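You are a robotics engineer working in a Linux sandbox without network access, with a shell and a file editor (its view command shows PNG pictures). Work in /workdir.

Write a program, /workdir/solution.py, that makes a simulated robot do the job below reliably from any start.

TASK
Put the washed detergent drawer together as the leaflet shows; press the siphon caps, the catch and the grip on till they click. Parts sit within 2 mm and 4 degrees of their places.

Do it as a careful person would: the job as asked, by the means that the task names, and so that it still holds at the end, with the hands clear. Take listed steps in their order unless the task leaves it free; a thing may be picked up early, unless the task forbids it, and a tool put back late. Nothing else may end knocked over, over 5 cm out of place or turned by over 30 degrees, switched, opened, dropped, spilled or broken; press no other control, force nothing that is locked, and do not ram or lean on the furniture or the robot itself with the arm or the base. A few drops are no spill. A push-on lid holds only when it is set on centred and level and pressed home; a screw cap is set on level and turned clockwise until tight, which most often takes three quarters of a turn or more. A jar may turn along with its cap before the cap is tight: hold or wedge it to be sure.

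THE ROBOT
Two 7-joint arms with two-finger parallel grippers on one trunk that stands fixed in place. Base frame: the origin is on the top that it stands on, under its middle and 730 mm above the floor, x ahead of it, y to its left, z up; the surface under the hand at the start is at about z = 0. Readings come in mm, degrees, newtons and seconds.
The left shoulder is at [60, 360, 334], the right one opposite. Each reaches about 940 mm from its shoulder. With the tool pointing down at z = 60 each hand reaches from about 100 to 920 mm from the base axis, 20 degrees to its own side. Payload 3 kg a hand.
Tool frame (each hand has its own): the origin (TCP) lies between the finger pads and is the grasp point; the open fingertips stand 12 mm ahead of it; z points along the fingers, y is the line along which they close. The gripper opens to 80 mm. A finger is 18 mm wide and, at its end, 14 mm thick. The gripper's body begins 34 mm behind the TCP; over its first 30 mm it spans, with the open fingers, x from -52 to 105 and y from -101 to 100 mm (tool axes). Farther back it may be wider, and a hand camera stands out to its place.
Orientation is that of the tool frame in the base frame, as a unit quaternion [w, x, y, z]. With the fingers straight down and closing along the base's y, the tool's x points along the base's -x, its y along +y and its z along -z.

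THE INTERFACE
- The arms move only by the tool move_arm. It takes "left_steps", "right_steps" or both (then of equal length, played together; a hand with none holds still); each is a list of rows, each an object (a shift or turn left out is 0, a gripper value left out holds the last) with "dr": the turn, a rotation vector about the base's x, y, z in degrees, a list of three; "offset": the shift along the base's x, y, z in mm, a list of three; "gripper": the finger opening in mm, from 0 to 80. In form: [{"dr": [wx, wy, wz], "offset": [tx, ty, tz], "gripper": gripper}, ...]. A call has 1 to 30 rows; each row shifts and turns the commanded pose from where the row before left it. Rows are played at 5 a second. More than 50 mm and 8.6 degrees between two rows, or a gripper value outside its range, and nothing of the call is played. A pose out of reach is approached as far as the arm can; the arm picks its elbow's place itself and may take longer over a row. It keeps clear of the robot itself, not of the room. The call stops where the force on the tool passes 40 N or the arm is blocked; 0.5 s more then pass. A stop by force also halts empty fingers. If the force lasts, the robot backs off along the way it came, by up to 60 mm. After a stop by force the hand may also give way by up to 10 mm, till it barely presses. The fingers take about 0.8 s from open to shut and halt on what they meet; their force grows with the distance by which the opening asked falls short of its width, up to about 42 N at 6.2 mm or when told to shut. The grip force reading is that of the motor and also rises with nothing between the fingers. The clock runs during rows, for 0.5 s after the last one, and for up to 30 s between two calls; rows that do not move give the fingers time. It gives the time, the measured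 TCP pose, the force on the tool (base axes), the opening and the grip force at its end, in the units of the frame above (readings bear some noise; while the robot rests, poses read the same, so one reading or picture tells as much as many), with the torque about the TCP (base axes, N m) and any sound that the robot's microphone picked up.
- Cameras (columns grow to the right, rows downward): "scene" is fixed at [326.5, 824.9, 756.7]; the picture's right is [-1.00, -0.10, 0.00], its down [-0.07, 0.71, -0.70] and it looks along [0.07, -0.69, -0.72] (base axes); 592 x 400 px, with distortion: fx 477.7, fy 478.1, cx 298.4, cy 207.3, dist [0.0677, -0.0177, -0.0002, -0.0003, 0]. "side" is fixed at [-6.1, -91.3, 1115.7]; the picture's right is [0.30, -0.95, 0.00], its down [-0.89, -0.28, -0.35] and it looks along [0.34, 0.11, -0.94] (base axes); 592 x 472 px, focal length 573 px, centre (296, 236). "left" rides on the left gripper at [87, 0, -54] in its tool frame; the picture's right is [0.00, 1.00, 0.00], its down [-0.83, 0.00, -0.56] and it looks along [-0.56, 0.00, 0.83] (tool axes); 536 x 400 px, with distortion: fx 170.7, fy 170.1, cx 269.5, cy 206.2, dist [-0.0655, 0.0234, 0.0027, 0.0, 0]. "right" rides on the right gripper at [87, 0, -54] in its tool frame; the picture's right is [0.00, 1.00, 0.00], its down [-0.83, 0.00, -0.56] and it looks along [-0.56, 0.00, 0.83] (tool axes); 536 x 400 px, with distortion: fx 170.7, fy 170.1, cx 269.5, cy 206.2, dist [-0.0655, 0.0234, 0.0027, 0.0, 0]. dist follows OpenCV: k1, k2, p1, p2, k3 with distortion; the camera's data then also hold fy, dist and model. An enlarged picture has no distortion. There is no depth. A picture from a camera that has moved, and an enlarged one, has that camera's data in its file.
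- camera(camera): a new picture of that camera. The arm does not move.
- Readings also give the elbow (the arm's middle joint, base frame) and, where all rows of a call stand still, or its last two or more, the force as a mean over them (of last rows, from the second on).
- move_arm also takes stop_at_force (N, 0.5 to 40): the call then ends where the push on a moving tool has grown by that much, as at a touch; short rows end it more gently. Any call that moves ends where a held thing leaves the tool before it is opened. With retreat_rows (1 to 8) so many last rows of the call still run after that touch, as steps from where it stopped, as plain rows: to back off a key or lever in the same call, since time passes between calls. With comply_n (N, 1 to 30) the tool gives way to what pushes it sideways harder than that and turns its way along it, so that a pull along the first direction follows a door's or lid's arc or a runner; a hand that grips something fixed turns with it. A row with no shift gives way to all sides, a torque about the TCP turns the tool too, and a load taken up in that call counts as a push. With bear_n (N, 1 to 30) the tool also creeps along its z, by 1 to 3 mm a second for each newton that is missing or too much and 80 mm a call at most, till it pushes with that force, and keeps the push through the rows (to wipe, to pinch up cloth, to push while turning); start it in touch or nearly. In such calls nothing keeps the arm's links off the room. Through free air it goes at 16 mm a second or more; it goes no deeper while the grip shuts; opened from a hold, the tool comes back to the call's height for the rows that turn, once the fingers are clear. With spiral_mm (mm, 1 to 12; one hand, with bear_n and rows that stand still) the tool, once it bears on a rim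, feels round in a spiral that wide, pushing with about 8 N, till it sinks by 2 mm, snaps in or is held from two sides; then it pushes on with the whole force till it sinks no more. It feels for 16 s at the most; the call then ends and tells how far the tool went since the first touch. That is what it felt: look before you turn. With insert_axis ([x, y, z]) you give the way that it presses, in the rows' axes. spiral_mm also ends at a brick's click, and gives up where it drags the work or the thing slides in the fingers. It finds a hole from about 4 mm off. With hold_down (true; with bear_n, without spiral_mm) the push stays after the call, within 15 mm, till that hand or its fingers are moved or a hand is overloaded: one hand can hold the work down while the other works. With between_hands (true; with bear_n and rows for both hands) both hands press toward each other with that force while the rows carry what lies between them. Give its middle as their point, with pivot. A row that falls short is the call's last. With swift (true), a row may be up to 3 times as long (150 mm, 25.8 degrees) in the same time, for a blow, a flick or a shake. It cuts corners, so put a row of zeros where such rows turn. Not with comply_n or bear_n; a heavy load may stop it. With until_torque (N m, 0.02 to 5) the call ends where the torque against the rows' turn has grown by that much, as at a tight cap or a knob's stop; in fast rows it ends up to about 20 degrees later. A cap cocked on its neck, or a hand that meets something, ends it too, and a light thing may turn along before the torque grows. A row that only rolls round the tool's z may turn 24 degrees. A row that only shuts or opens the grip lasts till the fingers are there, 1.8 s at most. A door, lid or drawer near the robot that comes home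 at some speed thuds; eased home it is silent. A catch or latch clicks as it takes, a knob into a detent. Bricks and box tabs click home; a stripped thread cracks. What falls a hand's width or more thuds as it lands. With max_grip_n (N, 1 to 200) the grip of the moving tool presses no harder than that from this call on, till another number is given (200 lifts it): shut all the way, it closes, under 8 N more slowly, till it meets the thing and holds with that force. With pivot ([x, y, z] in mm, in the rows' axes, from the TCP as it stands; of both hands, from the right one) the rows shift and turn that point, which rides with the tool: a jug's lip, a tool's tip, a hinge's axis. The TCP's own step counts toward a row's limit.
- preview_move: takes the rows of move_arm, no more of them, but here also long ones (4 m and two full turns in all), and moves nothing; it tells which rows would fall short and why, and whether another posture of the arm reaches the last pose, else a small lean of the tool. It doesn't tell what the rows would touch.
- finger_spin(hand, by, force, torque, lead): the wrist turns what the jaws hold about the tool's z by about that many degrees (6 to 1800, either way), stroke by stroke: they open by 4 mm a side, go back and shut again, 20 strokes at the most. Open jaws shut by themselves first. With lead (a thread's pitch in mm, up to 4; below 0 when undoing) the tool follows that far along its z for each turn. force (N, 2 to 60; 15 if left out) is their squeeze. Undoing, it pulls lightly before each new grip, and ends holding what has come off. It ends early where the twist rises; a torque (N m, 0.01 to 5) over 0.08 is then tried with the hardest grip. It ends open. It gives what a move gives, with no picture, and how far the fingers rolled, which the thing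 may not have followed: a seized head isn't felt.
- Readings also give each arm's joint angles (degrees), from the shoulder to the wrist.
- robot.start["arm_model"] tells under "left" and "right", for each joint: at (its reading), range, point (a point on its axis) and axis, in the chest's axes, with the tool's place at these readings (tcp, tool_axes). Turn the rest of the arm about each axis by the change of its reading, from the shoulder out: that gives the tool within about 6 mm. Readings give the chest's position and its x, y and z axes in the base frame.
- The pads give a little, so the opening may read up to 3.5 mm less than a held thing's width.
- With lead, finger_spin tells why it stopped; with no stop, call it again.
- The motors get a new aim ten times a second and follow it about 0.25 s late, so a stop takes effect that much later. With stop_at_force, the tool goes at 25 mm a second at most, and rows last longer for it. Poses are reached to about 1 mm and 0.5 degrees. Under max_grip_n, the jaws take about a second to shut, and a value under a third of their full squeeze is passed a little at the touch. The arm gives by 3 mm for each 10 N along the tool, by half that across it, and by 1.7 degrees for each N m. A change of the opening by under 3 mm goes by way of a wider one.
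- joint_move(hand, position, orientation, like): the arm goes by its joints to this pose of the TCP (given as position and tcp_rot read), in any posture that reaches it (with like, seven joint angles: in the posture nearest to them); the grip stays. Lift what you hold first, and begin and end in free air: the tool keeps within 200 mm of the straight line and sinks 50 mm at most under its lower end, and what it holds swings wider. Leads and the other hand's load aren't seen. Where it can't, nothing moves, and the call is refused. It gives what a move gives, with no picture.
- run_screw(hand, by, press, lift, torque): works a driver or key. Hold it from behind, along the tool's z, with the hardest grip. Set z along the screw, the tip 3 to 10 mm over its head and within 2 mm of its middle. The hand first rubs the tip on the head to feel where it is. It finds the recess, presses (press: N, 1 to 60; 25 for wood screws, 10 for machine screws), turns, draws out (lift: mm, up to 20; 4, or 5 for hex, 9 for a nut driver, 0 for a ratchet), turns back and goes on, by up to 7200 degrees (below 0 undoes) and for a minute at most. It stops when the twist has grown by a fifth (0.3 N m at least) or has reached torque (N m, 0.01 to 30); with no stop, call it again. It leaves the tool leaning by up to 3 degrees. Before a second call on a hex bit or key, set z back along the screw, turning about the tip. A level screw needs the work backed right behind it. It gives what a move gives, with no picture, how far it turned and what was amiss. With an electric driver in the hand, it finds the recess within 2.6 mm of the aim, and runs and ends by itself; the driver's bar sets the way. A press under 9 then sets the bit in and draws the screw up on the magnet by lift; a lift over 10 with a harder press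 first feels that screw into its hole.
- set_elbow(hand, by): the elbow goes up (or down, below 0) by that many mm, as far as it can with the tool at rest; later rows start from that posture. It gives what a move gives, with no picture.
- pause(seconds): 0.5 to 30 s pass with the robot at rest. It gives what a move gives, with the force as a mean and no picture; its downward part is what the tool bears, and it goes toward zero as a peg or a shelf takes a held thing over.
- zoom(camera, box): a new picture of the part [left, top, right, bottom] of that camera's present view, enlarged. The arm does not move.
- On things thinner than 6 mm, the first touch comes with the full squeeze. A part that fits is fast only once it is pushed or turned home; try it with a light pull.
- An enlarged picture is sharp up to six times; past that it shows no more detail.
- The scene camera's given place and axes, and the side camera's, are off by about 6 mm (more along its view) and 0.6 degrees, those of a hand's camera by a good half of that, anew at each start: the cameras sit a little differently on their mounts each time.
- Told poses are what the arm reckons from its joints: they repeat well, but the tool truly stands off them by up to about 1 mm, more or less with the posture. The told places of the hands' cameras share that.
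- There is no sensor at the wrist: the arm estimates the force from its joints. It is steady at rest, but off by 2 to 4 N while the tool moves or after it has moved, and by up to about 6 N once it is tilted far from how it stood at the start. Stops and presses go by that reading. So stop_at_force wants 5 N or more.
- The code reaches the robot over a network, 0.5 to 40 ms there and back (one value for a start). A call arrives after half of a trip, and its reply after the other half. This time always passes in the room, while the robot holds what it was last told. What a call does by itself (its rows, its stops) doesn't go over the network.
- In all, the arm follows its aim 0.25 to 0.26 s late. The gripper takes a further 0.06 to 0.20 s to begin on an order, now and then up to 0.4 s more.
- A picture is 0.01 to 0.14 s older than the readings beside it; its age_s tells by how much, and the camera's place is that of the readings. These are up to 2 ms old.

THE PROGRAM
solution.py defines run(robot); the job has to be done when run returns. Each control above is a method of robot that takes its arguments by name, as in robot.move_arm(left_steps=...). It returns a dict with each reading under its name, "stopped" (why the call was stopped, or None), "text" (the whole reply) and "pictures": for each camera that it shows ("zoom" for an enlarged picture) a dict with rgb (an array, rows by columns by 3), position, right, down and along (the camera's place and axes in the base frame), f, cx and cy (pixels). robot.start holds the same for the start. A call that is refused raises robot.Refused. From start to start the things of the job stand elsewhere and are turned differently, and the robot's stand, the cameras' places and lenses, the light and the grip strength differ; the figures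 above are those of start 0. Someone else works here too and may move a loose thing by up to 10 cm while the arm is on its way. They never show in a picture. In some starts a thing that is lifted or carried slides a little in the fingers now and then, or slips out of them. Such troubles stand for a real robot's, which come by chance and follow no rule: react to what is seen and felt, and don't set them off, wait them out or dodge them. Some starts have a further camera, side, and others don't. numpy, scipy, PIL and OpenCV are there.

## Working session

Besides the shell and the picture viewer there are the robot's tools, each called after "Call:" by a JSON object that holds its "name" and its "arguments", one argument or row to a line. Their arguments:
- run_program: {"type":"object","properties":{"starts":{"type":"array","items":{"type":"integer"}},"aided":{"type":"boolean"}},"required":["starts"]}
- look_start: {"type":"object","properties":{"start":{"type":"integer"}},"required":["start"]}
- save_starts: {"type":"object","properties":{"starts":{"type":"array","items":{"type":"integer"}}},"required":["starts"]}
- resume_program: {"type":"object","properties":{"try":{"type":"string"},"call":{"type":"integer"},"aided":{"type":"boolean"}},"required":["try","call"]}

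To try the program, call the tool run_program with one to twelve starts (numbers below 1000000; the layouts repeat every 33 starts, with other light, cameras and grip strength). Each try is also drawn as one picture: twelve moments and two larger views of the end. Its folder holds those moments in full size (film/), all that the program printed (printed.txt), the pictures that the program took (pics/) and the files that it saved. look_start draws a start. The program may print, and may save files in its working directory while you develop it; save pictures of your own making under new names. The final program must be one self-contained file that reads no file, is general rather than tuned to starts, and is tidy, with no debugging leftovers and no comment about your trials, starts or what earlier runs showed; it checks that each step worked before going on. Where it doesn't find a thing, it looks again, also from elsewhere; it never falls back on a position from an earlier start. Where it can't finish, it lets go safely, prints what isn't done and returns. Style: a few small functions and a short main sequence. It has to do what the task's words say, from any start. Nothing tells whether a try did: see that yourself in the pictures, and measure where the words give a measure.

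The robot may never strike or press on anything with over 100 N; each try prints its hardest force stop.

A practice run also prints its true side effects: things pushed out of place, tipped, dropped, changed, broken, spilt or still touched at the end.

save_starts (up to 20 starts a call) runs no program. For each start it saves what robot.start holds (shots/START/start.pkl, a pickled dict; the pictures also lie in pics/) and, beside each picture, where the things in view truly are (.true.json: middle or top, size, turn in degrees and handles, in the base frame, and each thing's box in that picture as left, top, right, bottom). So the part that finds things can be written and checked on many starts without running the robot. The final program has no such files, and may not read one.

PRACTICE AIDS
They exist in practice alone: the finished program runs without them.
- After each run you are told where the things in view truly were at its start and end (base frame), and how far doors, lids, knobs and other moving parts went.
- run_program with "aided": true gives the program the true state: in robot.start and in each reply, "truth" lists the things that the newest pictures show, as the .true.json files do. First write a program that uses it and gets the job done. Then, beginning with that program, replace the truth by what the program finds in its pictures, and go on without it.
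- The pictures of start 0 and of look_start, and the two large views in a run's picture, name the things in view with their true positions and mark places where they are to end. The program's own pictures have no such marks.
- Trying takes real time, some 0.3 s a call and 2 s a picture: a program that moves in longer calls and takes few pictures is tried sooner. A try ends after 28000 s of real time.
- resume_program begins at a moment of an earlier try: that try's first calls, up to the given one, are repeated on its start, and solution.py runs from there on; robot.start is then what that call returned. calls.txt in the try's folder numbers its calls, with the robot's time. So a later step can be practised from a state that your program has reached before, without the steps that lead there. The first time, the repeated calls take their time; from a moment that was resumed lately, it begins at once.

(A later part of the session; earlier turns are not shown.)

```bash
cd /workdir && sed -n 312,335p src/d_motion.py; cat src/e_*.py src/f_*.py; cat src/x_debug.py src/y_chaos.py
```

```text
    def picture(self, points=None):
        """A view from the hand's camera, enlarged to the given points if there are any."""
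        if points is None:
            picture = self.bench.robot.camera(camera=self.name)['pictures'][self.name]
        else:
            size = np.array(self.first_picture['rgb'].shape[1::-1])
            rays = carry(inv(self.camera), points)
            pixels = cv2.projectPoints((rays / rays[:, 2:].clip(1)).clip(-2, 2), np.zeros(3), np.zeros(3),
                                       lens_of(self.first_picture), np.array(self.first_picture.get('dist', [0.] * 5)))[0][:, 0]
            low = (pixels.min(0) - 12).clip(0, size - 30)
            high = (pixels.max(0) + 12).clip(low + 30, size)
            picture = self.bench.robot.zoom(camera=self.name, box=[int(v) for v in (*low, *high)])['pictures']['zoom']
        view = View(self, picture)
        self.bias = view.tool[:3, 3] - self.read('position')
        return view

    def viewpoints(self, points, used=()):
        """Costs and postures from which the camera sees a box aslant, and not as the used views do; best first."""
        axes = unit(points[[1, 2, 4]] - points[0])
        middle, obstacles, found = points.mean(0), self.bench.obstacles(), []
        if self.other.load:
            obstacles = np.vstack([obstacles, self.other.outline(self.other.joints)])
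        near = max(190, 1.5 * norm(points - middle, axis=1).max())
# ---------------------------------------------------------------- seeing

# Ranges of lightness, of red over blue and of green, each in per cent (logarithmic) against the table's colour.
COLOURS = {'table': [(-60, 40), (-12, 11), (-5, 4)], 'white': [(-10, 130), (17, 48), (-3, 9)],
           'pale': [(22, 120), (-14, 9), (-3, 7)], 'grey': [(-110, 42), (7, 44), (-4, 7)],
           'black': [(-130, 12), (13, 34), (-4, 5)], 'wood': [(-90, 60), (55, 108), (0, 15)],
           'yellow': [(-110, 70), (85, 190), (17, 60)], 'teal': [(-140, 50), (-60, 40), (14, 42)],
           'blue': [(-120, 60), (-100, -19), (-10, 7)], 'green': [(-110, 70), (2, 48), (22, 70)],
           'red': [(-130, 50), (55, 170), (-60, -15)]}
SHADES = np.array([[1 / 3, 1 / 3, 1 / 3], [1, 0, -1], [-1 / 2, 1, -1 / 2]]).T * 100


def camera_pose(picture):
    pose = shift(*picture['position'])
    pose[:3, :3] = Rotation.from_matrix(np.column_stack([picture[k] for k in ('right', 'down', 'along')])).as_matrix()
    return pose


def lens_of(picture):
    return np.array([[picture['f'], 0, picture['cx'] - 0.5],
                     [0, picture.get('fy', picture['f']), picture['cy'] - 0.5], [0, 0, 1]])


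class View:
    """A picture from a hand's camera."""

    def __init__(self, arm, picture):
        self.arm, self.lens = arm, lens_of(picture)
        self.tool = camera_pose(picture) @ inv(arm.told_mount)
        self.robot = np.vstack([MAST] + [each.outline(each.joints) for each in arm.bench.arms])
        self.rgb = picture['rgb']
        if 'dist' in picture:
            self.rgb = cv2.undistort(self.rgb, self.lens, np.array(picture['dist'], float))
        self.tones = np.log(cv2.GaussianBlur(self.rgb.astype(np.float32), (0, 0), 0.7) + 12)
        self.size = np.array(self.rgb.shape[1::-1])

    @property
    def camera(self):
        return self.tool @ self.arm.mount

    def pixels(self, points):
        rays = carry(self.lens @ inv(self.camera)[:3], points)
        return rays[..., :2] / rays[..., 2:].clip(1, None)

    def sample(self, image, points):
        pixels = self.pixels(points).astype(np.float32)
        return cv2.remap(image, pixels, None, cv2.INTER_LINEAR, borderMode=cv2.BORDER_REPLICATE)

    def shows(self, points, screens):
        inside = (abs(self.pixels(points) - self.size / 2) < self.size / 2 - 4).all(1)
        inside[inside] = ~screened(points[inside], self.camera[:3, 3], np.vstack([self.robot, screens]))
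        return inside

    @cached_property
    def shades(self):
        """Lightness, red over blue and green of each pixel, against the blue table around it."""
        shades = (self.tones @ SHADES).astype(np.float32)
        table = abs(shades[..., 1] - np.percentile(shades[..., 1], 10) - 2) < 10
        shades -= np.median(shades[table], 0)
        nearby = cv2.GaussianBlur(np.dstack([shades * table[..., None], table]), (0, 0), 45)
        return shades - nearby[..., :3] / (nearby[..., 3:] + 0.03)

    def likeness(self, colours):
        ranges = [np.transpose(COLOURS[colour]) for colour in colours]
        depths = [(np.minimum(self.shades - low, high - self.shades) / (16, 5, 4)).min(2) for low, high in ranges]
        return (0.5 + np.max(depths, 0)).clip(0, 1)

    def clear_part(self, screens, area):
        """For each pixel, whether it looks down into the area, past the robot and the screens."""
        columns, rows = self.size // 5
        pixels = box(np.linspace(0, self.size[0], columns), np.linspace(0, self.size[1], rows), (1,))
        rays, eye = pixels @ (self.camera[:3, :3] @ inv(self.lens)).T, self.camera[:3, 3]
        points = eye + rays * (14 - eye[Z]) / rays[:, Z:].clip(None, -0.1)
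        clear = self.shows(points, screens) & ((area[0] < points[:, :2]) & (points[:, :2] < area[1])).all(1)
        return cv2.resize(clear.reshape(columns, rows).T.astype(np.float32), self.size) > 0.99


def grid(area, height, spacing=5):
    return np.mgrid[area[0][X]:area[1][X]:spacing, area[0][Y]:area[1][Y]:spacing, height:height + 1].T[0].astype(float)


def colour_vote(colours, views, screens, area):
    """A function that tells for points what share of the views shows one of these colours there."""
    clear = [view.clear_part(grown(screens, 6), area) for view in views]
    maps = [np.dstack([view.likeness(colours) * part, part]).astype(np.float32) for view, part in zip(views, clear)]

    def vote(points):
        total = sum(view.sample(image, points) for view, image in zip(views, maps))
        return (total[..., 0] + 0.1) / (total[..., 1] + 0.5)
    return vote


def candidates(thing, vote, area, rests):
    """A few distinct poses at which the thing would fill a patch of its colour, each with its merit."""
    random, shape = np.random.default_rng(0), thing.shape
    inside, around = shape.probes(random)

    def merit(poses):
        filled, spilt = ((vote(p @ poses[:, :3, :3].swapaxes(1, 2) + poses[:, None, :3, 3]) ** 2).mean(1) for p in (inside, around))
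        return filled - spilt

    found = []
    for rest in rests:
        middle = carry(rest, shape.middle)
        places = grid(area, middle[Z])
        odds = vote(places).ravel().astype(float) ** 5
        spots = np.column_stack([random.choice(places.reshape(-1, 3), 3000, p=odds / odds.sum())[:, :2], random.uniform(0, 360, 3000)])
        for keep, scatter in ((100, 0.2), (50, 0.12), (25, 0.08), (12, 0.05), (8, 0.03), (6, 0.02), (6, 0.01), (3, 0)):
            poses = turn(Z, spots[:, 2])
            poses[:, :2, 3], poses[:, Z, 3] = spots[:, :2], middle[Z]
            poses = poses @ shift(*-middle) @ rest
            merits, best = merit(poses), []
            for i in np.argsort(-merits):
                if len(best) < keep and (norm(spots[best, :2] - spots[i, :2], axis=1) > 3 * shape.size.max() / (keep + 5)).all():
                    best.append(i)
            jitter = random.normal(0, scatter, (800 // len(best), len(best), 3)) * (shape.size.max() / 2, shape.size.max() / 2, 200)
            jitter[0] = 0
            spots = (spots[best] + jitter).reshape(-1, 3)
        found += zip(merits[best], poses[best])
    return sorted(found, key=COST, reverse=True)


STRIDES = np.arange(-24, 25)


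def edge_evidence(thing, pose, view, screens, reach):
    eye = view.camera[:3, 3]
    points, ways = thing.shape.edges(carry(inv(pose), eye))
    points, ways = carry(pose, points), ways @ pose[:3, :3].T
    shown = view.shows(points, screens)
    if not shown.any():
        return np.zeros((0, 6)), np.zeros((0, len(STRIDES)))
    points, ways = points[shown], ways[shown]
    across = unit(np.cross(ways, points - eye))
    stride = np.maximum(reach / STRIDES[-1], 0.4 * (points - eye) @ view.camera[:3, Z] / view.lens[0, 0])[:, None]
    lines = points[:, None] + (across * stride)[:, None] * STRIDES[:, None]
    tones = np.mean([view.sample(view.tones, lines + (k * ways * stride)[:, None]) for k in (-6, -3, 0, 3, 6)], 0)
    slope = (gaussian_filter1d(tones, 1, axis=1, order=1, mode='nearest') ** 2).sum(2)
    peaks = (slope == maximum_filter1d(slope, 3)) * 1.4 * slope / (slope + 2 * gaussian_filter1d(slope, 8) + 0.02 ** 2)
    return np.hstack([across, np.radians(np.cross(points - pose[:3, 3], across))]) / stride, peaks


def fit(thing, guess, views, screens, leeway, reaches=(16, 6, 2.5, 1.5), axes=np.eye(4)):
    """The pose at which the thing's edges best match the views, and how well (0 to 1). The leeway is how far the
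    guess may be off along and about the axes; each round looks as far as its reach to both sides of every edge."""
    pose, random, frame = guess, np.random.default_rng(0), np.kron(np.eye(2), axes[:3, :3]) / leeway
    prior = frame @ frame.T
    for reach in reaches:
        effect, peaks = map(np.vstack, zip(*[edge_evidence(thing, pose, view, screens, reach) for view in views]))
        if len(peaks) < 20:
            return guess, 0
        rarity = dot(effect @ inv(effect.T @ effect / len(effect) + 20 * prior), effect)
        rarity /= rarity.sum()          # the few edges that fix a direction count as much as the many that fix another
        spread = gaussian_filter1d(peaks, 2, axis=1) * 5 * rarity
        spread[:, [0, -1]] = 0
        drift, step = step_between(guess, pose), np.zeros(6)
        scatter = inv(effect.T @ effect / len(effect) / 6 ** 2 + prior)
        for _ in range(8):
            steps = random.multivariate_normal(step, scatter, 400)
            places = (effect @ steps.T + len(STRIDES) / 2).astype(int).clip(0, len(STRIDES) - 1)
            merit = np.take_along_axis(spread, places, 1).sum(0) - 0.005 * norm((steps + drift) @ frame, axis=1) ** 2
            best = steps[merit.argsort()[-30:]]
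            step, scatter = best.mean(0), np.cov(best.T) * 1.2
        step = best[-1]
        for width in (2, 2, 2, 1.5, 1.5, 1.5):
            near = peaks * np.exp(-0.5 * ((STRIDES - (effect @ step)[:, None]) / width) ** 2)
            step = np.linalg.solve(effect.T @ (effect * dot(near, rarity)) + 0.1 * prior,
                                   effect.T @ (near * rarity) @ STRIDES - 0.1 * prior @ drift)
        pose = nudged(pose, step)
    weights = (unit(effect[:, :3]) @ turn(Z, np.arange(0, 180, 5))[:, :3, X].T) ** 4
    return pose, (near.max(1).mean() + (near.max(1) @ weights / weights.sum(0)).min()) / 2


# ---------------------------------------------------------------- finding the things

SURE_MATCH, GOOD_MATCH, FAIR_MATCH = 0.35, 0.27, 0.2


def survey(bench):
    """Takes fresh wide views of the whole table."""
    bench.views = []
    for arm, side in zip(bench.arms, (1, -1)):
        for x, y, yaw in ((330, 340, 0), (240, 130, 20), (400, 60, 50), (560, 330, 165)):
            tool = turn(Z, -side * yaw) @ DOWN @ turn(Y, 15)
            tool = shift(*(x, side * y, 480) - (tool @ arm.mount)[:3, 3]) @ tool
            joints = arm.reach([tool], bench.obstacles())[1]
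            if joints is not None and not arm.load:
                arm.go(joints)
                bench.views.append(arm.picture())


def measure_table(bench):
    everywhere = np.array([(-300, -1100), (1000, 1100)])
    places = grid(everywhere, 0, 10)
    table = colour_vote(['table'], bench.views, bench.things(), everywhere)(places) > 0.6
    xs, ys = places[0, table.sum(0) > 35, X], places[table.sum(1) > 25, 0, Y]
    bench.area = np.array([(xs.min(), ys.min()), (xs.max(), ys.max())])


def share_over(bench, support, points):
    if support not in bench.poses:
        return 0
    return (abs(carry(inv(bench.poses[support]), points) - support.shape.middle) < support.shape.size / 2)[:, :2].all(1).mean()


def fit_at_rest(bench, thing, guess, views, reaches):
    """Fits a thing that lies flat on the table or the rack, or else is propped up somehow."""
    points = carry(guess, thing.shape.marks[:, 0])
    on_rack, in_body = (share_over(bench, support, points) * (thing in STEPS) for support in (RACK, BODY))
    laid, slip, level = thing.shape.laid(guess, 6 * round(on_rack)), max(3, reaches[0] / 2), (guess, 0)
    if in_body < 0.3:
        level = fit(thing, laid, views, bench.screens(thing, laid), (slip, slip, slip / 5, 0.4, 0.4, 6), reaches)
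    if thing not in STEPS or level[1] > SURE_MATCH and on_rack in (0, 1) and tilt_of(laid) < 1:
        return level
    if on_rack or in_body or gap(placed(laid[None], thing.shape.blocks), bench.things(thing)) < 5:
        start = max(guess, thing.shape.lowered(guess, 6 * on_rack), key=lambda pose: pose[Z, 3])
        propped = fit(thing, start, views, bench.things(thing), (slip, slip, 3, 5, 5, 6), reaches)
        return propped if propped[1] > 1.1 * level[1] else level
    return level


def variants(thing, pose):
    """The poses that a rough look may have taken for this one."""
    undersides = thing.shape.undersides[:None if thing in STEPS else 1]
    poses = [pose @ flip for flip in thing.shape.lookalikes]
    return [p for p in poses if (undersides @ p[Z, :3]).min() < -0.8] or [pose]


def best_variant(bench, thing, pose, views, reaches):
    results = [fit_at_rest(bench, thing, variant, views, reaches) for variant in variants(thing, pose)]
    return max(results, key=lambda result: result[1] * credit(result[0]))


def credit(pose):
    return 1 if tilt_of(pose) < 20 else 0.85


def search(bench, thing, fallen):
    """Rough poses of the thing in the wide views, likeliest first."""
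    rests, found = {}, []
    for pose in [np.eye(4), turn(X, 90), turn(Y, 90), turn(X, 150)][:None if fallen else 1]:
        rest = thing.shape.laid(pose)
        rests.setdefault(round(carry(rest, thing.shape.corners)[:, Z].max() / 8), rest)
    whole = [thing] + bench.fitted * (thing is BODY)
    vote = colour_vote({part.colour for part in whole}, bench.views, bench.things(RACK, *whole), bench.area)
    options = candidates(thing, vote, bench.area, rests.values())
    for merit, guess in options[:5]:
        if merit >= 0.4 * abs(options[0][0]):
            pose, match = best_variant(bench, thing, guess, bench.views, (max(16, thing.shape.size.max() / 5), 16))
            found.append((-merit * match, pose))
    return [pose for _, pose in sorted(found, key=COST)]


def look_at(points, arms, used=(), wide=False):
    """A view of the corners of a box, from another side than the used views."""
    options = [(cost, joints, arm) for arm in arms for cost, joints in islice(arm.viewpoints(points, used), 0, 20, 5)]
    for _, joints, arm in sorted(options, key=COST):
        with suppress(NoWay):
            arm.go(joints)
            return arm.picture(None if wide else points)
    raise NoWay('no camera gets a view')


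def inspect(bench, thing, guess):
    """Looks closely where the thing is supposed to be, till it is clear how it lies. Tells whether it is there."""
    views, pose, reaches = [], guess, (max(16, thing.shape.size.max() / 6), 16, 6, 2.5, 1.5)
    while len(views) < 4:
        views.append(look_at(carry(pose, thing.shape.bounds), bench.free_arms(), views))
        options = variants(thing, best_variant(bench, thing, pose, views[-1:], reaches)[0])
        matches = np.array([[fit_at_rest(bench, thing, p, [view], (6, 2.5, 1.5))[1] for view in views] for p in options])
        totals = matches.sum(1) * [credit(p) for p in options]
        pose, best, rivals = options[totals.argmax()], matches[totals.argmax()], np.sort(totals)[:-1]
        if best[-1] > GOOD_MATCH and totals.max() - rivals.max(initial=GOOD_MATCH) > 0.12:
            break
        if best.max() < GOOD_MATCH:
            pose = guess
            if len(views) >= 2:
                return False
    bench.note(thing, max(pose, thing.shape.lowered(pose, 6 * int(share_over(bench, RACK, carry(pose, thing.shape.corners)) * (thing in STEPS))), key=lambda p: p[Z, 3]))
    bench.rough.discard(thing)
    return True


def calibrate(arm):
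    """Finds how the camera truly sits on the hand, from views of the drawer body from three sides.
    Tells whether the views agree."""
    bench, views = arm.bench, []
    while len(views) < 3:
        views.append(look_at(bench.corners(BODY), [arm], views))
    fits = [fit(BODY, bench.poses[BODY], [view], bench.things(BODY), (8, 8, 5, 0.6, 0.6, 4)) for view in views]
    if min(match for _, match in fits) < GOOD_MATCH:
        return False
    seen = [carry(inv(view.camera) @ pose, BODY.shape.bounds) for view, (pose, _) in zip(views, fits)]

    def unpack(x):
        return arm.told_mount @ nudged(np.eye(4), x[:6]), shift(*x[6:8]) @ turn(Z, x[8])

    def misfit(x):
        mount, body = unpack(x)
        errors = [carry(view.tool @ mount, corners) - carry(body, BODY.shape.bounds) for view, corners in zip(views, seen)]
        return np.append(errors, x[:6] / (4, 4, 4, 0.5, 0.5, 0.5))

    body = fits[0][0]
    best = least_squares(misfit, [*np.zeros(6), *body[:2, 3], np.degrees(np.arctan2(body[Y, X], body[X, X]))])
    if abs(best.fun).max() > 3:
        return False
    arm.mount, bench.poses[BODY] = unpack(best.x)
    bench.rough.discard(BODY)
    return True


def look_around(bench, pose):
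    """Takes fresh wide views of the table around a pose."""
    bench.views = []
    while len(bench.views) < 4:
        region = box((-110, 110), (-110, 110), (0, 40)) + [*pose[:2, 3], 0]
        bench.views.append(look_at(region, bench.free_arms(), bench.views, wide=True))


def locate(bench, thing):
    """Finds the thing exactly: where it was last seen, or else around there, or else anywhere on the table."""
    if inspect(bench, thing, bench.poses[thing]):
        return
    for look in (partial(look_around, pose=bench.poses[thing]), survey):
        look(bench)
        if any(inspect(bench, thing, guess) for guess in search(bench, thing, thing in STEPS)[:4]):
            return
    raise Failed(f'the {thing.name} was not found')


def spot(bench, things):
    """Notes roughly where these things are in the wide views."""
    for thing in things:
        for _ in range(3):
            if poses := search(bench, thing, thing is LONG):
                bench.note(thing, poses[0])
                bench.rough.add(thing)
                break
            survey(bench)
        else:
            raise Failed(f'the {thing.name} was not found')


def take_stock(bench):
    for arm in bench.arms:
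        arm.slide(shift(-40, 0, 60) @ arm.tool, 40)
    survey(bench)
    measure_table(bench)
    spot(bench, (LEAFLET, BODY))
    for arm in reversed(bench.arms):
        if not any(calibrate(arm) or locate(bench, BODY) for _ in range(4)):
            raise Failed('the drawer body could not be measured')
    bench.note(LEAFLET, fit_at_rest(bench, LEAFLET, bench.poses[LEAFLET], bench.views, (16, 8))[0])
    spot(bench, (RACK, GREEN_CAP, BLUE_CAP, SHORT, GATE, COVER, CATCH, PANEL, GRIP, LONG))
    inspect(bench, RACK, bench.poses[RACK])




# ================================================================ practice only
import pickle, sys, time, traceback, re
np.set_printoptions(suppress=True, precision=1, linewidth=200)
_D = dict(views=[], fits=[], marks=[]); _LOG = open('log.txt', 'w'); _B = []
def _log(*a):
    print('%4d %5.0f' % (_D.get('n', 0), _B[0].readings['t'] if _B else 0), *a, file=_LOG, flush=True)
def _p(pose): return f"{pose[:3,3]} yaw {np.degrees(np.arctan2(pose[1,0],pose[0,0])):.1f} tilt {np.degrees(np.arccos(min(1,abs(pose[2,2])))):.1f}"
class _Robot:
    def __init__(s, r): s.r = r; s.start = r.start; s.Refused = r.Refused; s.seen = {}
    def __getattr__(s, name):
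        def f(**k):
            _D['n'] = _D.get('n', 0) + 1; who = sys._getframe(1)
            while who.f_code.co_name in ('call', 'play', 'slide', 'open', 'swing'): who = who.f_back
            try: r = getattr(s.r, name)(**k)
            except s.Refused as e: _log('REFUSED', name, e); raise
            for t in r.get('truth') or []:
                key = t['name'], tuple(t['centre']), t['yaw'], t['tilt']
                if key not in s.seen: s.seen[key] = 1; _log('   truth', *key)
            if name == 'joint_move' and abs(np.subtract(k['like'], r[k['hand'] + '_joint angles'])).max() > 12: _log('   DEVIATES', np.array(k['like']), r[k['hand'] + '_joint angles'])
            if name == 'move_arm' and ('out of reach' in r['text'] or 'blocked' in r['text']): _log('   JOINTS', r['left_joint angles'], r['right_joint angles'])
            if name in ('move_arm', 'joint_move', 'pause'):
                h = k.get('hand') or ('left' if 'left_steps' in k else 'right'); rows = k.get(h + '_steps', [])
                extra = [l for l in r['text'].splitlines() if l.strip() and not re.match(r'(t:|left_|right_|chest|truth|left joints|right joints)', l)]
                _log('  ', who.f_code.co_name, h[0], name[:5], len(rows) or '', np.sum([x.get('offset', [0, 0, 0]) for x in rows], 0) if rows else '',
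                     {a: b for a, b in k.items() if a not in ('hand', 'position', 'orientation', 'like', h + '_steps')} or '', '->', r[h + '_position'], 'F', r[h + '_ft_force'], 'w', r[h + '_grip_width'], ' '.join(extra)[:260])
            return r
        return f
_view = View.__init__
def _init(s, arm, picture):
    _view(s, arm, picture); s.index = len(_D['views']); _B[:] = [arm.bench]
    _D['views'].append(dict(jpg=cv2.imencode('.jpg', s.rgb, [1, 96, cv2.IMWRITE_JPEG_SAMPLING_FACTOR, cv2.IMWRITE_JPEG_SAMPLING_FACTOR_444])[1], lens=s.lens, tool=s.tool, robot=s.robot, arm=arm.name, mount=arm.mount, n=_D['n'], wide='dist' in picture,
                            poses={t.name: p for t, p in arm.bench.poses.items()}))
View.__init__ = _init
_fit = fit
def fit(thing, guess, views, screens, *a, **k):
    pose, match = _fit(thing, guess, views, screens, *a, **k)
    if len(views) == 1:
        _log('   fit', len(_D['fits']), 'view', views[0].index, thing.name, 'match %.2f' % match, 'moved', step_between(guess, pose), _p(pose))
        _D['fits'].append(dict(view=views[0].index, thing=thing.name, guess=guess, pose=pose, match=match, screens=screens, a=a, k=k))
    return pose, match
def _traced(name):
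    f = globals()[name]
    def g(*a, **k):
        label = ' '.join([name] + [x.name for x in a if isinstance(x, (Thing, Arm))]); _log('>', label); t = time.process_time()
        if _B:
            b = _B[0]; _D['marks'].append(dict(label=label, n=_D['n'], poses={t.name: p for t, p in b.poses.items()}, fitted=[t.name for t in b.fitted], area=b.area, views=[v.index for v in b.views],
                readings={k: v for k, v in b.readings.items() if k.startswith(('left', 'right'))}, arms=[(x.mount, x.load and (x.held.name, x.load.pose, x.load.width, x.load.unsteadiness, x.load.slack, x.load.tries), x.bias) for x in b.arms]))
        try: out = f(*a, **k)
        except Failed as e:
            _log('< FAILED', label, ':', e)
            if not hasattr(e, 'told'):
                e.told = 1; _D[str(e)] = _D.get(str(e), 0) + 1
                if _D[str(e)] < 4: print(_D['n'], e)
            raise
        if name == 'press_home': _log('   left over', step_between(a[1], a[0].tool))
        _log('<', label, 'cpu %.0f' % (time.process_time() - t), _p(out[0]) if name == 'search' and out else out if isinstance(out, (bool, float, np.bool_)) else ''); return out
    globals()[name] = g
for _n in 'survey look_around search inspect calibrate next_move pick insert looks_seated assemble hand_over set_down drag_body press_home aim'.split():
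    if _n in globals(): _traced(_n)
_run = run
def run(robot):
    t = time.time()
    try: _run(_Robot(robot))
    except Exception: print(traceback.format_exc()[-500:]); _log(traceback.format_exc())
    finally:
        _D['start'] = robot.start; pickle.dump(_D, open('log.pkl', 'wb')); print('real %.0f cpu %.0f' % (time.time() - t, time.process_time()))


# ================================================================ practice only: drop things on purpose
_dropped, _pick, _assemble = {}, pick, assemble
def pick(arm, joints, grasp):
    _pick(arm, joints, grasp); th = grasp.thing; b = arm.bench
    rnd = np.random.default_rng(int(abs(b.robot.start['left_position'][0]) * 10 + b.robot.start['pictures']['left']['f'] * 100) + STEPS.index(th))
    if th in _dropped or rnd.uniform() > (0.7 if th.plate else 0.5): return
    _dropped[th] = 1
    way = carry(turn(Z, rnd.uniform(-60, 60)), unit((b.poses[BODY] - arm.tool)[:3, 3] * (1, 1, 0))) * 22 + (0, 0, rnd.uniform(0, 20))
    way = way if gap(arm.hand(np.array([shift(*way * k) @ arm.tool for k in (1, 2, 3, 4)])), b.obstacles(th)).min() > 5 else UP * 15
    rows = [{'offset': way.tolist(), 'dr': rnd.normal(0, 2, 3).clip(-4, 4).tolist()} for k in range(4)]; rows[rnd.integers(1, 3)]['gripper'] = min(80, grasp.width + 14)
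    arm.load = None; arm.play(rows); _log('CHAOS', th.name); arm.open(80)
    b.note(th, th.shape.lowered(arm.tool @ grasp.pose)); raise Failed('chaos ' + th.name)
def assemble(bench, thing):
    try: _assemble(bench, thing)
    except Failed as e:
        print('GAVE UP', thing.name); withdraw(bench)
        if thing is PANEL: raise
```

```bash
cd /workdir && cat lg.sh rl.py t_plan.py t_nr2.py ed.py; ls runs | tail -30
```

```text
#!/bin/sh
# lg.sh START from to [pattern to drop]
f=$(ls -d /workdir/runs/*_start$1 | tail -1)/log.txt
awk -v a=$2 -v b=$3 '$1>=a && $1<=b' $f | grep -v -E "${4:-XXXX}" | sed -e 's/stopped in row \([0-9]*\) ([a-z]* hand): the force on the tool changed.*/TOUCH r\1/' -e "s/'stop_at_force': /f/" -e 's/  */ /g' -e 's/move_ //' | cut -c1-${5:-190}
"""run logs: python3 rl.py RUN cols scale f12 v7 ... (f = fit overlay, v = plain view, w = view with all believed poses); RUN:f12 for other runs"""
from ds import *
class Stub: pass
_C={}
def runlog(r):
    if r not in _C: _C[r]=pickle.load(open(glob.glob(f'/workdir/runs/*{r}/log.pkl' if 'start' in r else f'/workdir/runs/*_start{r}/log.pkl') and sorted(glob.glob(f'/workdir/runs/*{r}/log.pkl' if 'start' in r else f'/workdir/runs/*_start{r}/log.pkl'))[-1],'rb'))
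    return _C[r]
def view(D,i):
    d=D['views'][i]; v=View.__new__(View); v.arm=Stub(); v.arm.mount=d['mount']; v.arm.name=d['arm']; v.lens,v.tool,v.robot=d['lens'],d['tool'],d['robot']
    v.rgb=cv2.imdecode(d['jpg'],1); v.tones=np.log(cv2.GaussianBlur(v.rgb.astype(np.float32),(0,0),0.7)+12); v.size=np.array(v.rgb.shape[1::-1]); v.poses={BY[k]:p for k,p in d['poses'].items()}; return v
def bench_at(D,k):
    m=D['marks'][k] if isinstance(k,int) else [m for m in D['marks'] if k in m['label']][-1]; r=R(); r.start=D['start']; b=Bench(r); b.readings.update(m['readings'])
    b.poses={BY[n]:p for n,p in m['poses'].items()}; b.fitted=[BY[n] for n in m['fitted']]; b.area=m['area']; b.views=[view(D,i) for i in m['views']]
    for a,(mt,ld,h) in zip(b.arms,m['arms']): a.mount,a.load,a.bias=mt,ld and Grasp(BY[ld[0]],*ld[1:]),h
    for v in b.views: v.arm=b.arms[v.arm.name=='right']
    return b
def rundir(r): return sorted(glob.glob(f'/workdir/runs/*{r}' if 'start' in r else f'/workdir/runs/*_start{r}'))[-1]
def truth_at(r,n):
    import re
    T={}
    for l in open(rundir(r)+'/log.txt'):
        m=re.match(r' *(\d+) +\d+ +truth (.*) \((.*)\) (\S+) (\S+)',l)
        if m and int(m[1])<=n: T[m[2]]=(np.array(eval(m[3])),float(m[4]),float(m[5]))
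    return T
if __name__=='__main__':
    ims=[]
    for a in sys.argv[4:]:
        r,a=a.split(':') if ':' in a else (sys.argv[1],a); D=runlog(r); i=int(a[1:])
        if a[0]=='f': f=D['fits'][i]; ims.append(draw(view(D,f['view']),[(BY[f['thing']],f['pose'])],1,f['screens'],f"{r} {a} {f['match']:.2f}"))
        else: v=view(D,i); ims.append(draw(v,v.poses.items() if a[0]=='w' else [],1,None,f'{r} {a}'))
    mont(ims,'pics/m.png',int(sys.argv[2]),float(sys.argv[3]))
from ds import *
import ds,tr
def world(n):
    r=R(); r.start=tr.start(n); b=Bench(r); T=true_poses(tr.truth(n))
    if RACK not in T: T[RACK]=shift(348,525)
    for th in T:
        if th not in (LONG,SHORT,GATE): T[th]=th.shape.lowered(T[th])
    b.rough=set(T)-{BODY,RACK}; b.poses=dict(T); b.area=T[RACK][:2,3]+[(-408,-1015),(432,365)]
    for a in b.arms: setj(a,a.REST)
    return b,T
def setj(a,j):
    t=link_poses(a.shoulder,j)[-1]; a.bench.readings.update({a.name+'_joint angles':j*a.signs,a.name+'_position':t[:3,3],a.name+'_tcp_rot':np.roll(Rotation.from_matrix(t[:3,:3]).as_quat(),1)})
OUT=[]
def rk(a,t): r=a.folding(t); return '*%.0f'%r if r>1 else ''
def go(a,j):
    if not a.other.load: setj(a.other,a.REST)
    try: a.route(j)
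    except Failed: OUT.append('NOROUTE')
    setj(a,j)
def pick(a,j,g):
    go(a,j); p=a.bench.poses.pop(g.thing); a.load=replace(g); a.bench.readings[a.name+'_grip_width']=g.width; OUT.append('%s%.0f'%(a.name[0],180-tilt_of(p@inv(g.pose)))+rk(a,p@inv(g.pose)))
def drop(a,p): a.bench.poses[a.load.thing]=p; a.load=None; a.bench.readings[a.name+'_grip_width']=80
def insert(a,j,seat): go(a,j); OUT[-1]+=rk(a,a.bench.poses[BODY]@seat@inv(a.load.pose)).replace('*','#'); a.bench.fitted.append(a.load.thing); drop(a,a.bench.poses[BODY]@seat)
def set_down(a,j,p): go(a,j); OUT.append('down(%s %.0f,%.0f t%.0f)'%(a.load.thing.name[-5:],*p[:2,3],tilt_of(p))); drop(a,a.load.thing.shape.laid(p))
def hand_over(a,j,g,k): go(a,j); go(a.other,k); a.other.load=replace(g); OUT.append('over(%.0f,%.0f)'%(inv(a.load.pose)[0,3],inv(g.pose)[0,3])); a.load=None
def drag_body(a,j,g,d): go(a,j); p=a.bench.poses[BODY]; OUT.append('drag%s'%step_between(p,d@p)[[0,1,5]].round()); a.bench.note(BODY,d@p)
def sweep(a,j,s,m,t): go(a,j); a.load.tries+=1; OUT.append('sweep%s'%m[:2,3].round()); a.bench.poses[t]=m@a.bench.poses[t]
for f in (sweep,pick,insert,set_down,hand_over,drag_body): setattr(ds,f.__name__,f)
ds.locate=lambda b,t:b.rough.discard(t)
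def simulate(b,steps):
    line=''
    for th in steps:
        OUT.clear()
        if th in b.poses:
            for k in range(10):
                if th in b.fitted: break
                try: ds.next_move(b,th)()
                except Failed as e: OUT.append('NONE'); break
        if th not in b.fitted: OUT.append('!'); b.poses[th]=b.poses[BODY]@th.seat; b.fitted.append(th); b.arms[0].load=b.arms[1].load=None
        line+=' | '+(th.name.split()[-1][:3]+' ' if len(OUT)>1 else '')+' '.join(OUT)
    return line
if __name__=='__main__':
  for n in map(int,sys.argv[1:]):
    b,T=world(n); t=time.time(); print(n,simulate(b,STEPS),'%.0fs'%(time.time()-t),flush=True)
"""offline plans; saves each routing problem to routes/N.pkl (routes themselves are not computed)"""
from t_plan import *
import t_plan
TT=[]; os.makedirs('routes',exist_ok=True)
def go(a,j):
    if not a.other.load: setj(a.other,a.REST)
    b=a.bench; TT.append(dict(poses={t.name:p for t,p in b.poses.items()},rough=[t.name for t in b.rough],arm=a.name,goal=j,readings={k:v for k,v in b.readings.items() if k.startswith(('left','right'))},loads=[x.load and (x.held.name,x.load.pose,x.load.width,0) for x in b.arms]))
    setj(a,j)
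t_plan.go=go
for n in map(int,sys.argv[1:]):
    TT.clear(); b,T=world(n); t=time.time(); print(n,simulate(b,STEPS),'%.0fs'%(time.time()-t),flush=True); pickle.dump(TT,open(f'routes/{n}.pkl','wb'))
import re
def sub(f,a,b,n=1):
    f='/workdir/src/'+[x for x in __import__('os').listdir('/workdir/src') if x.startswith(f+'_')][0]
    s=open(f).read(); assert a in s,(f,a); open(f,'w').write(s.replace(a,b,n))
def redef(f,name,new):
    """replace a def (top level or method) by new text"""
    f='/workdir/src/'+[x for x in __import__('os').listdir('/workdir/src') if x.startswith(f+'_')][0]
    L=open(f).read().split('\n'); i=[k for k,l in enumerate(L) if re.match(r' {0,4}def %s\('%name,l)]; assert len(i)==1,(name,i); i=i[0]
    ind=len(L[i])-len(L[i].lstrip()); j=i+1
    while j<len(L) and (not L[j].strip() or len(L[j])-len(L[j].lstrip())>ind): j+=1
    while not L[j-1].strip(): j-=1
    if not new:
        while j<len(L)-1 and not L[j].strip(): j+=1
    L[i:j]=new.strip('\n').split('\n') if new else []; open(f,'w').write('\n'.join(L))
012_probe70
013_probe50
014_start34
014_start44
014_start50
014_start52
014_start56
014_start63
014_start70
014_start74
014_start84
014_start86
014_start87
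014_start92
015_start34
015_start47
016_start56
017_start56
018_start104
018_start108
018_start114
018_start115
018_start121
018_start123
018_start126
018_start127
018_start128
018_start130
018_start131
018_start99
```

```bash
cd /workdir && cat runs/018_start126/printed.txt | cut -c1-400; ./lg.sh 126 205 250 ' fit ' 170; ls runs/018_start126 runs/018_start126/film
```

```text
225 the filling cover slipped out of the fingers
230 no hand gets at the filling cover or its seat
238 no hand gets at the filling cover or its seat
240 no hand gets at the filling cover or its seat
Stopped: no hand gets at the filling cover or its seat. Not fitted: filling cover, release catch, front panel, pull grip
real 1113 cpu 186
 205 375 press_home r 16 [ 0. 0. -16.] {f35} -> [275.7, -27.1, 32.1] F [0.1, -0.2, 1.2] w 17.5 heard: snap TOUCH r13
 205 378 left over [-0.4 0.1 -2. 0.1 -0.1 -0.1]
 205 378 < press_home right cpu 0 
 206 378 release r 1 [0 0 0] -> [276.6, -27.5, 32.1] F [0.0, 0.3, 0.0] w 27.3 
 207 379 release r 6 [ 0.2 0. 60. ] -> [275.7, -27.4, 91.9] F [0.7, 0.4, -1.1] w 80.1 
 207 382 < insert right cpu 1 
 207 382 < assemble green siphon cap cpu 9 
 207 382 > assemble filling cover
 207 382 > next_move filling cover
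 207 382 > inspect filling cover
 208 382 go r joint -> [468.5, -149.2, 373.2] F [-0.4, 0.2, -0.4] w 80.1 
 209 384 go r joint -> [320.9, -360.2, 659.0] F [0.9, 0.1, -0.9] w 80.1 
 210 386 go l joint -> [555.7, 10.6, 477.5] F [-0.2, -0.8, 0.2] w 79.4 
 211 388 go l joint -> [319.8, -363.6, 109.7] F [-0.2, -0.6, -0.1] w 79.4 
 212 390 < inspect filling cover cpu 1 True
 212 390 < next_move filling cover cpu 4 
 212 390 > pick left
 213 390 go l joint -> [315.0, -396.7, 77.8] F [-0.6, -0.1, 0.1] w 79.4 
 215 395 grab l 1 [0 0 0] -> [315.1, -396.8, 78.1] F [0.1, 0.7, 0.0] w 23.8 
 216 396 approach l 7 [ 0.7 0. -30.1] {f12} -> [315.8, -397.1, 47.6] F [-0.8, -0.6, 0.2] w 23.8 
 217 398 approach l 4 [ 0. 0.3 -17.6] {f12} -> [315.2, -396.5, 29.8] F [-0.3, -0.3, 0.3] w 23.8 
 218 399 approach l 3 [ 0.6 -0.3 -11.8] {f12} -> [315.8, -396.2, 19.2] F [-0.9, -1.5, 0.8] w 23.8 
 219 400 grab l 1 [0 0 0] -> [315.8, -396.6, 18.7] F [-0.7, 0.4, 0.3] w 7.3 
 220 401 pick l 4 [ 0. 0. 33.] -> [316.3, -396.5, 51.1] F [0.1, -0.8, -1.5] w 7.3 
 220 402 < pick left cpu 0 
 220 402 > next_move filling cover
 220 402 < next_move filling cover cpu 0 
 220 402 > insert left
 221 402 go l joint -> [315.6, -396.4, 151.1] F [-0.4, -1.2, -1.5] w 7.3 
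 222 404 go l joint -> [385.3, -245.7, 133.2] F [-0.7, -1.3, -0.2] w 7.3 
 223 406 go l joint -> [341.6, -37.5, 108.5] F [-0.9, -0.6, 0.6] w 0.0 stopped (left hand): the held thing left the tool; the commanded pose is now the measured one
 224 408 go r pause {'seconds': 0.5} -> [321.6, -359.8, 658.9] F [0.2, 0.0, -1.3] w 80.1 
 225 409 go l 1 [0 0 0] -> [342.5, -37.9, 108.6] F [-0.5, -1.0, 0.9] w 79.8 
 225 411 < FAILED insert left : the filling cover slipped out of the fingers
 225 411 > next_move filling cover
 225 411 > inspect filling cover
 226 411 go l joint -> [495.6, 144.3, 404.1] F [-1.9, 0.0, 0.6] w 79.8 
 227 413 go l joint -> [321.1, 360.3, 659.6] F [-1.2, -0.7, -0.7] w 79.8 
 228 415 go r joint -> [484.6, -175.1, 390.4] F [0.4, -1.0, 0.6] w 80.1 
 229 417 go r joint -> [374.5, -65.6, 110.0] F [0.6, -0.3, 1.3] w 80.1 
 230 419 < inspect filling cover cpu 1 True
 230 419 < FAILED next_move filling cover : no hand gets at the filling cover or its seat
 230 419 > next_move filling cover
 230 419 > inspect filling cover
 231 419 go r joint -> [375.0, -0.4, 112.0] F [-0.3, 0.6, -1.0] w 80.1 
 233 429 go r joint -> [487.4, -105.6, 304.5] F [-0.2, 2.0, -0.3] w 80.1 
 234 432 go r joint -> [469.3, -245.8, 504.7] F [1.4, 1.3, -1.4] w 80.1 
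 235 434 go r joint -> [320.9, -360.1, 659.4] F [2.6, 0.8, -0.9] w 80.1 
 236 436 go l joint -> [506.0, 189.1, 391.1] F [-1.8, -0.1, 0.4] w 79.8 
 237 437 go l joint -> [311.4, 9.9, 110.4] F [-0.6, -0.2, -0.3] w 79.8 
 238 439 < inspect filling cover cpu 2 True
 238 439 < FAILED next_move filling cover : no hand gets at the filling cover or its seat
 238 439 > next_move filling cover
 238 439 > inspect filling cover
 239 439 go l joint -> [289.2, 3.6, 118.7] F [-0.9, -0.3, 0.7] w 79.8 
 240 449 < inspect filling cover cpu 1 True
 240 449 < FAILED next_move filling cover : no hand gets at the filling cover or its seat
 240 449 > next_move filling cover
 240 449 > inspect filling cover
 241 449 go l joint -> [313.1, 17.3, 117.5] F [-0.2, -1.2, -0.6] w 79.8 
 242 459 < inspect filling cover cpu 1 True
 242 459 < FAILED next_move filling cover : no hand gets at the filling cover or its seat
 242 459 > next_move filling cover
 242 459 > inspect filling cover
 243 459 go l joint -> [312.3, 19.2, 118.9] F [0.2, -0.2, 0.1] w 79.8 
 244 467 < inspect filling cover cpu 1 True
 244 467 < FAILED next_move filling cover : no hand gets at the filling cover or its seat
 244 467 > next_move filling cover
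 244 467 > inspect filling cover
 245 467 go l joint -> [492.0, 171.1, 385.2] F [-0.7, -0.2, -0.8] w 79.8 
 246 476 go l joint -> [321.3, 360.1, 659.0] F [-0.2, -0.7, 0.5] w 79.8 
 247 478 go r joint -> [491.4, -172.5, 399.5] F [-0.5, 0.5, 0.8] w 80.1 
 248 481 go r joint -> [375.4, -20.8, 115.2] F [0.6, 0.2, 0.9] w 80.1 
 250 483 go r joint -> [404.5, 85.5, 130.3] F [-1.6, 0.5, -1.4] w 80.1 
runs/018_start126:
calls.txt
film
film.png
log.pkl
log.txt
pics
printed.txt
solution.py

runs/018_start126/film:
00_0s.png
01_17s.png
02_53s.png
03_77s.png
04_131s.png
05_170s.png
06_200s.png
07_240s.png
08_282s.png
09_353s.png
10_419s.png
11_499s.png
```

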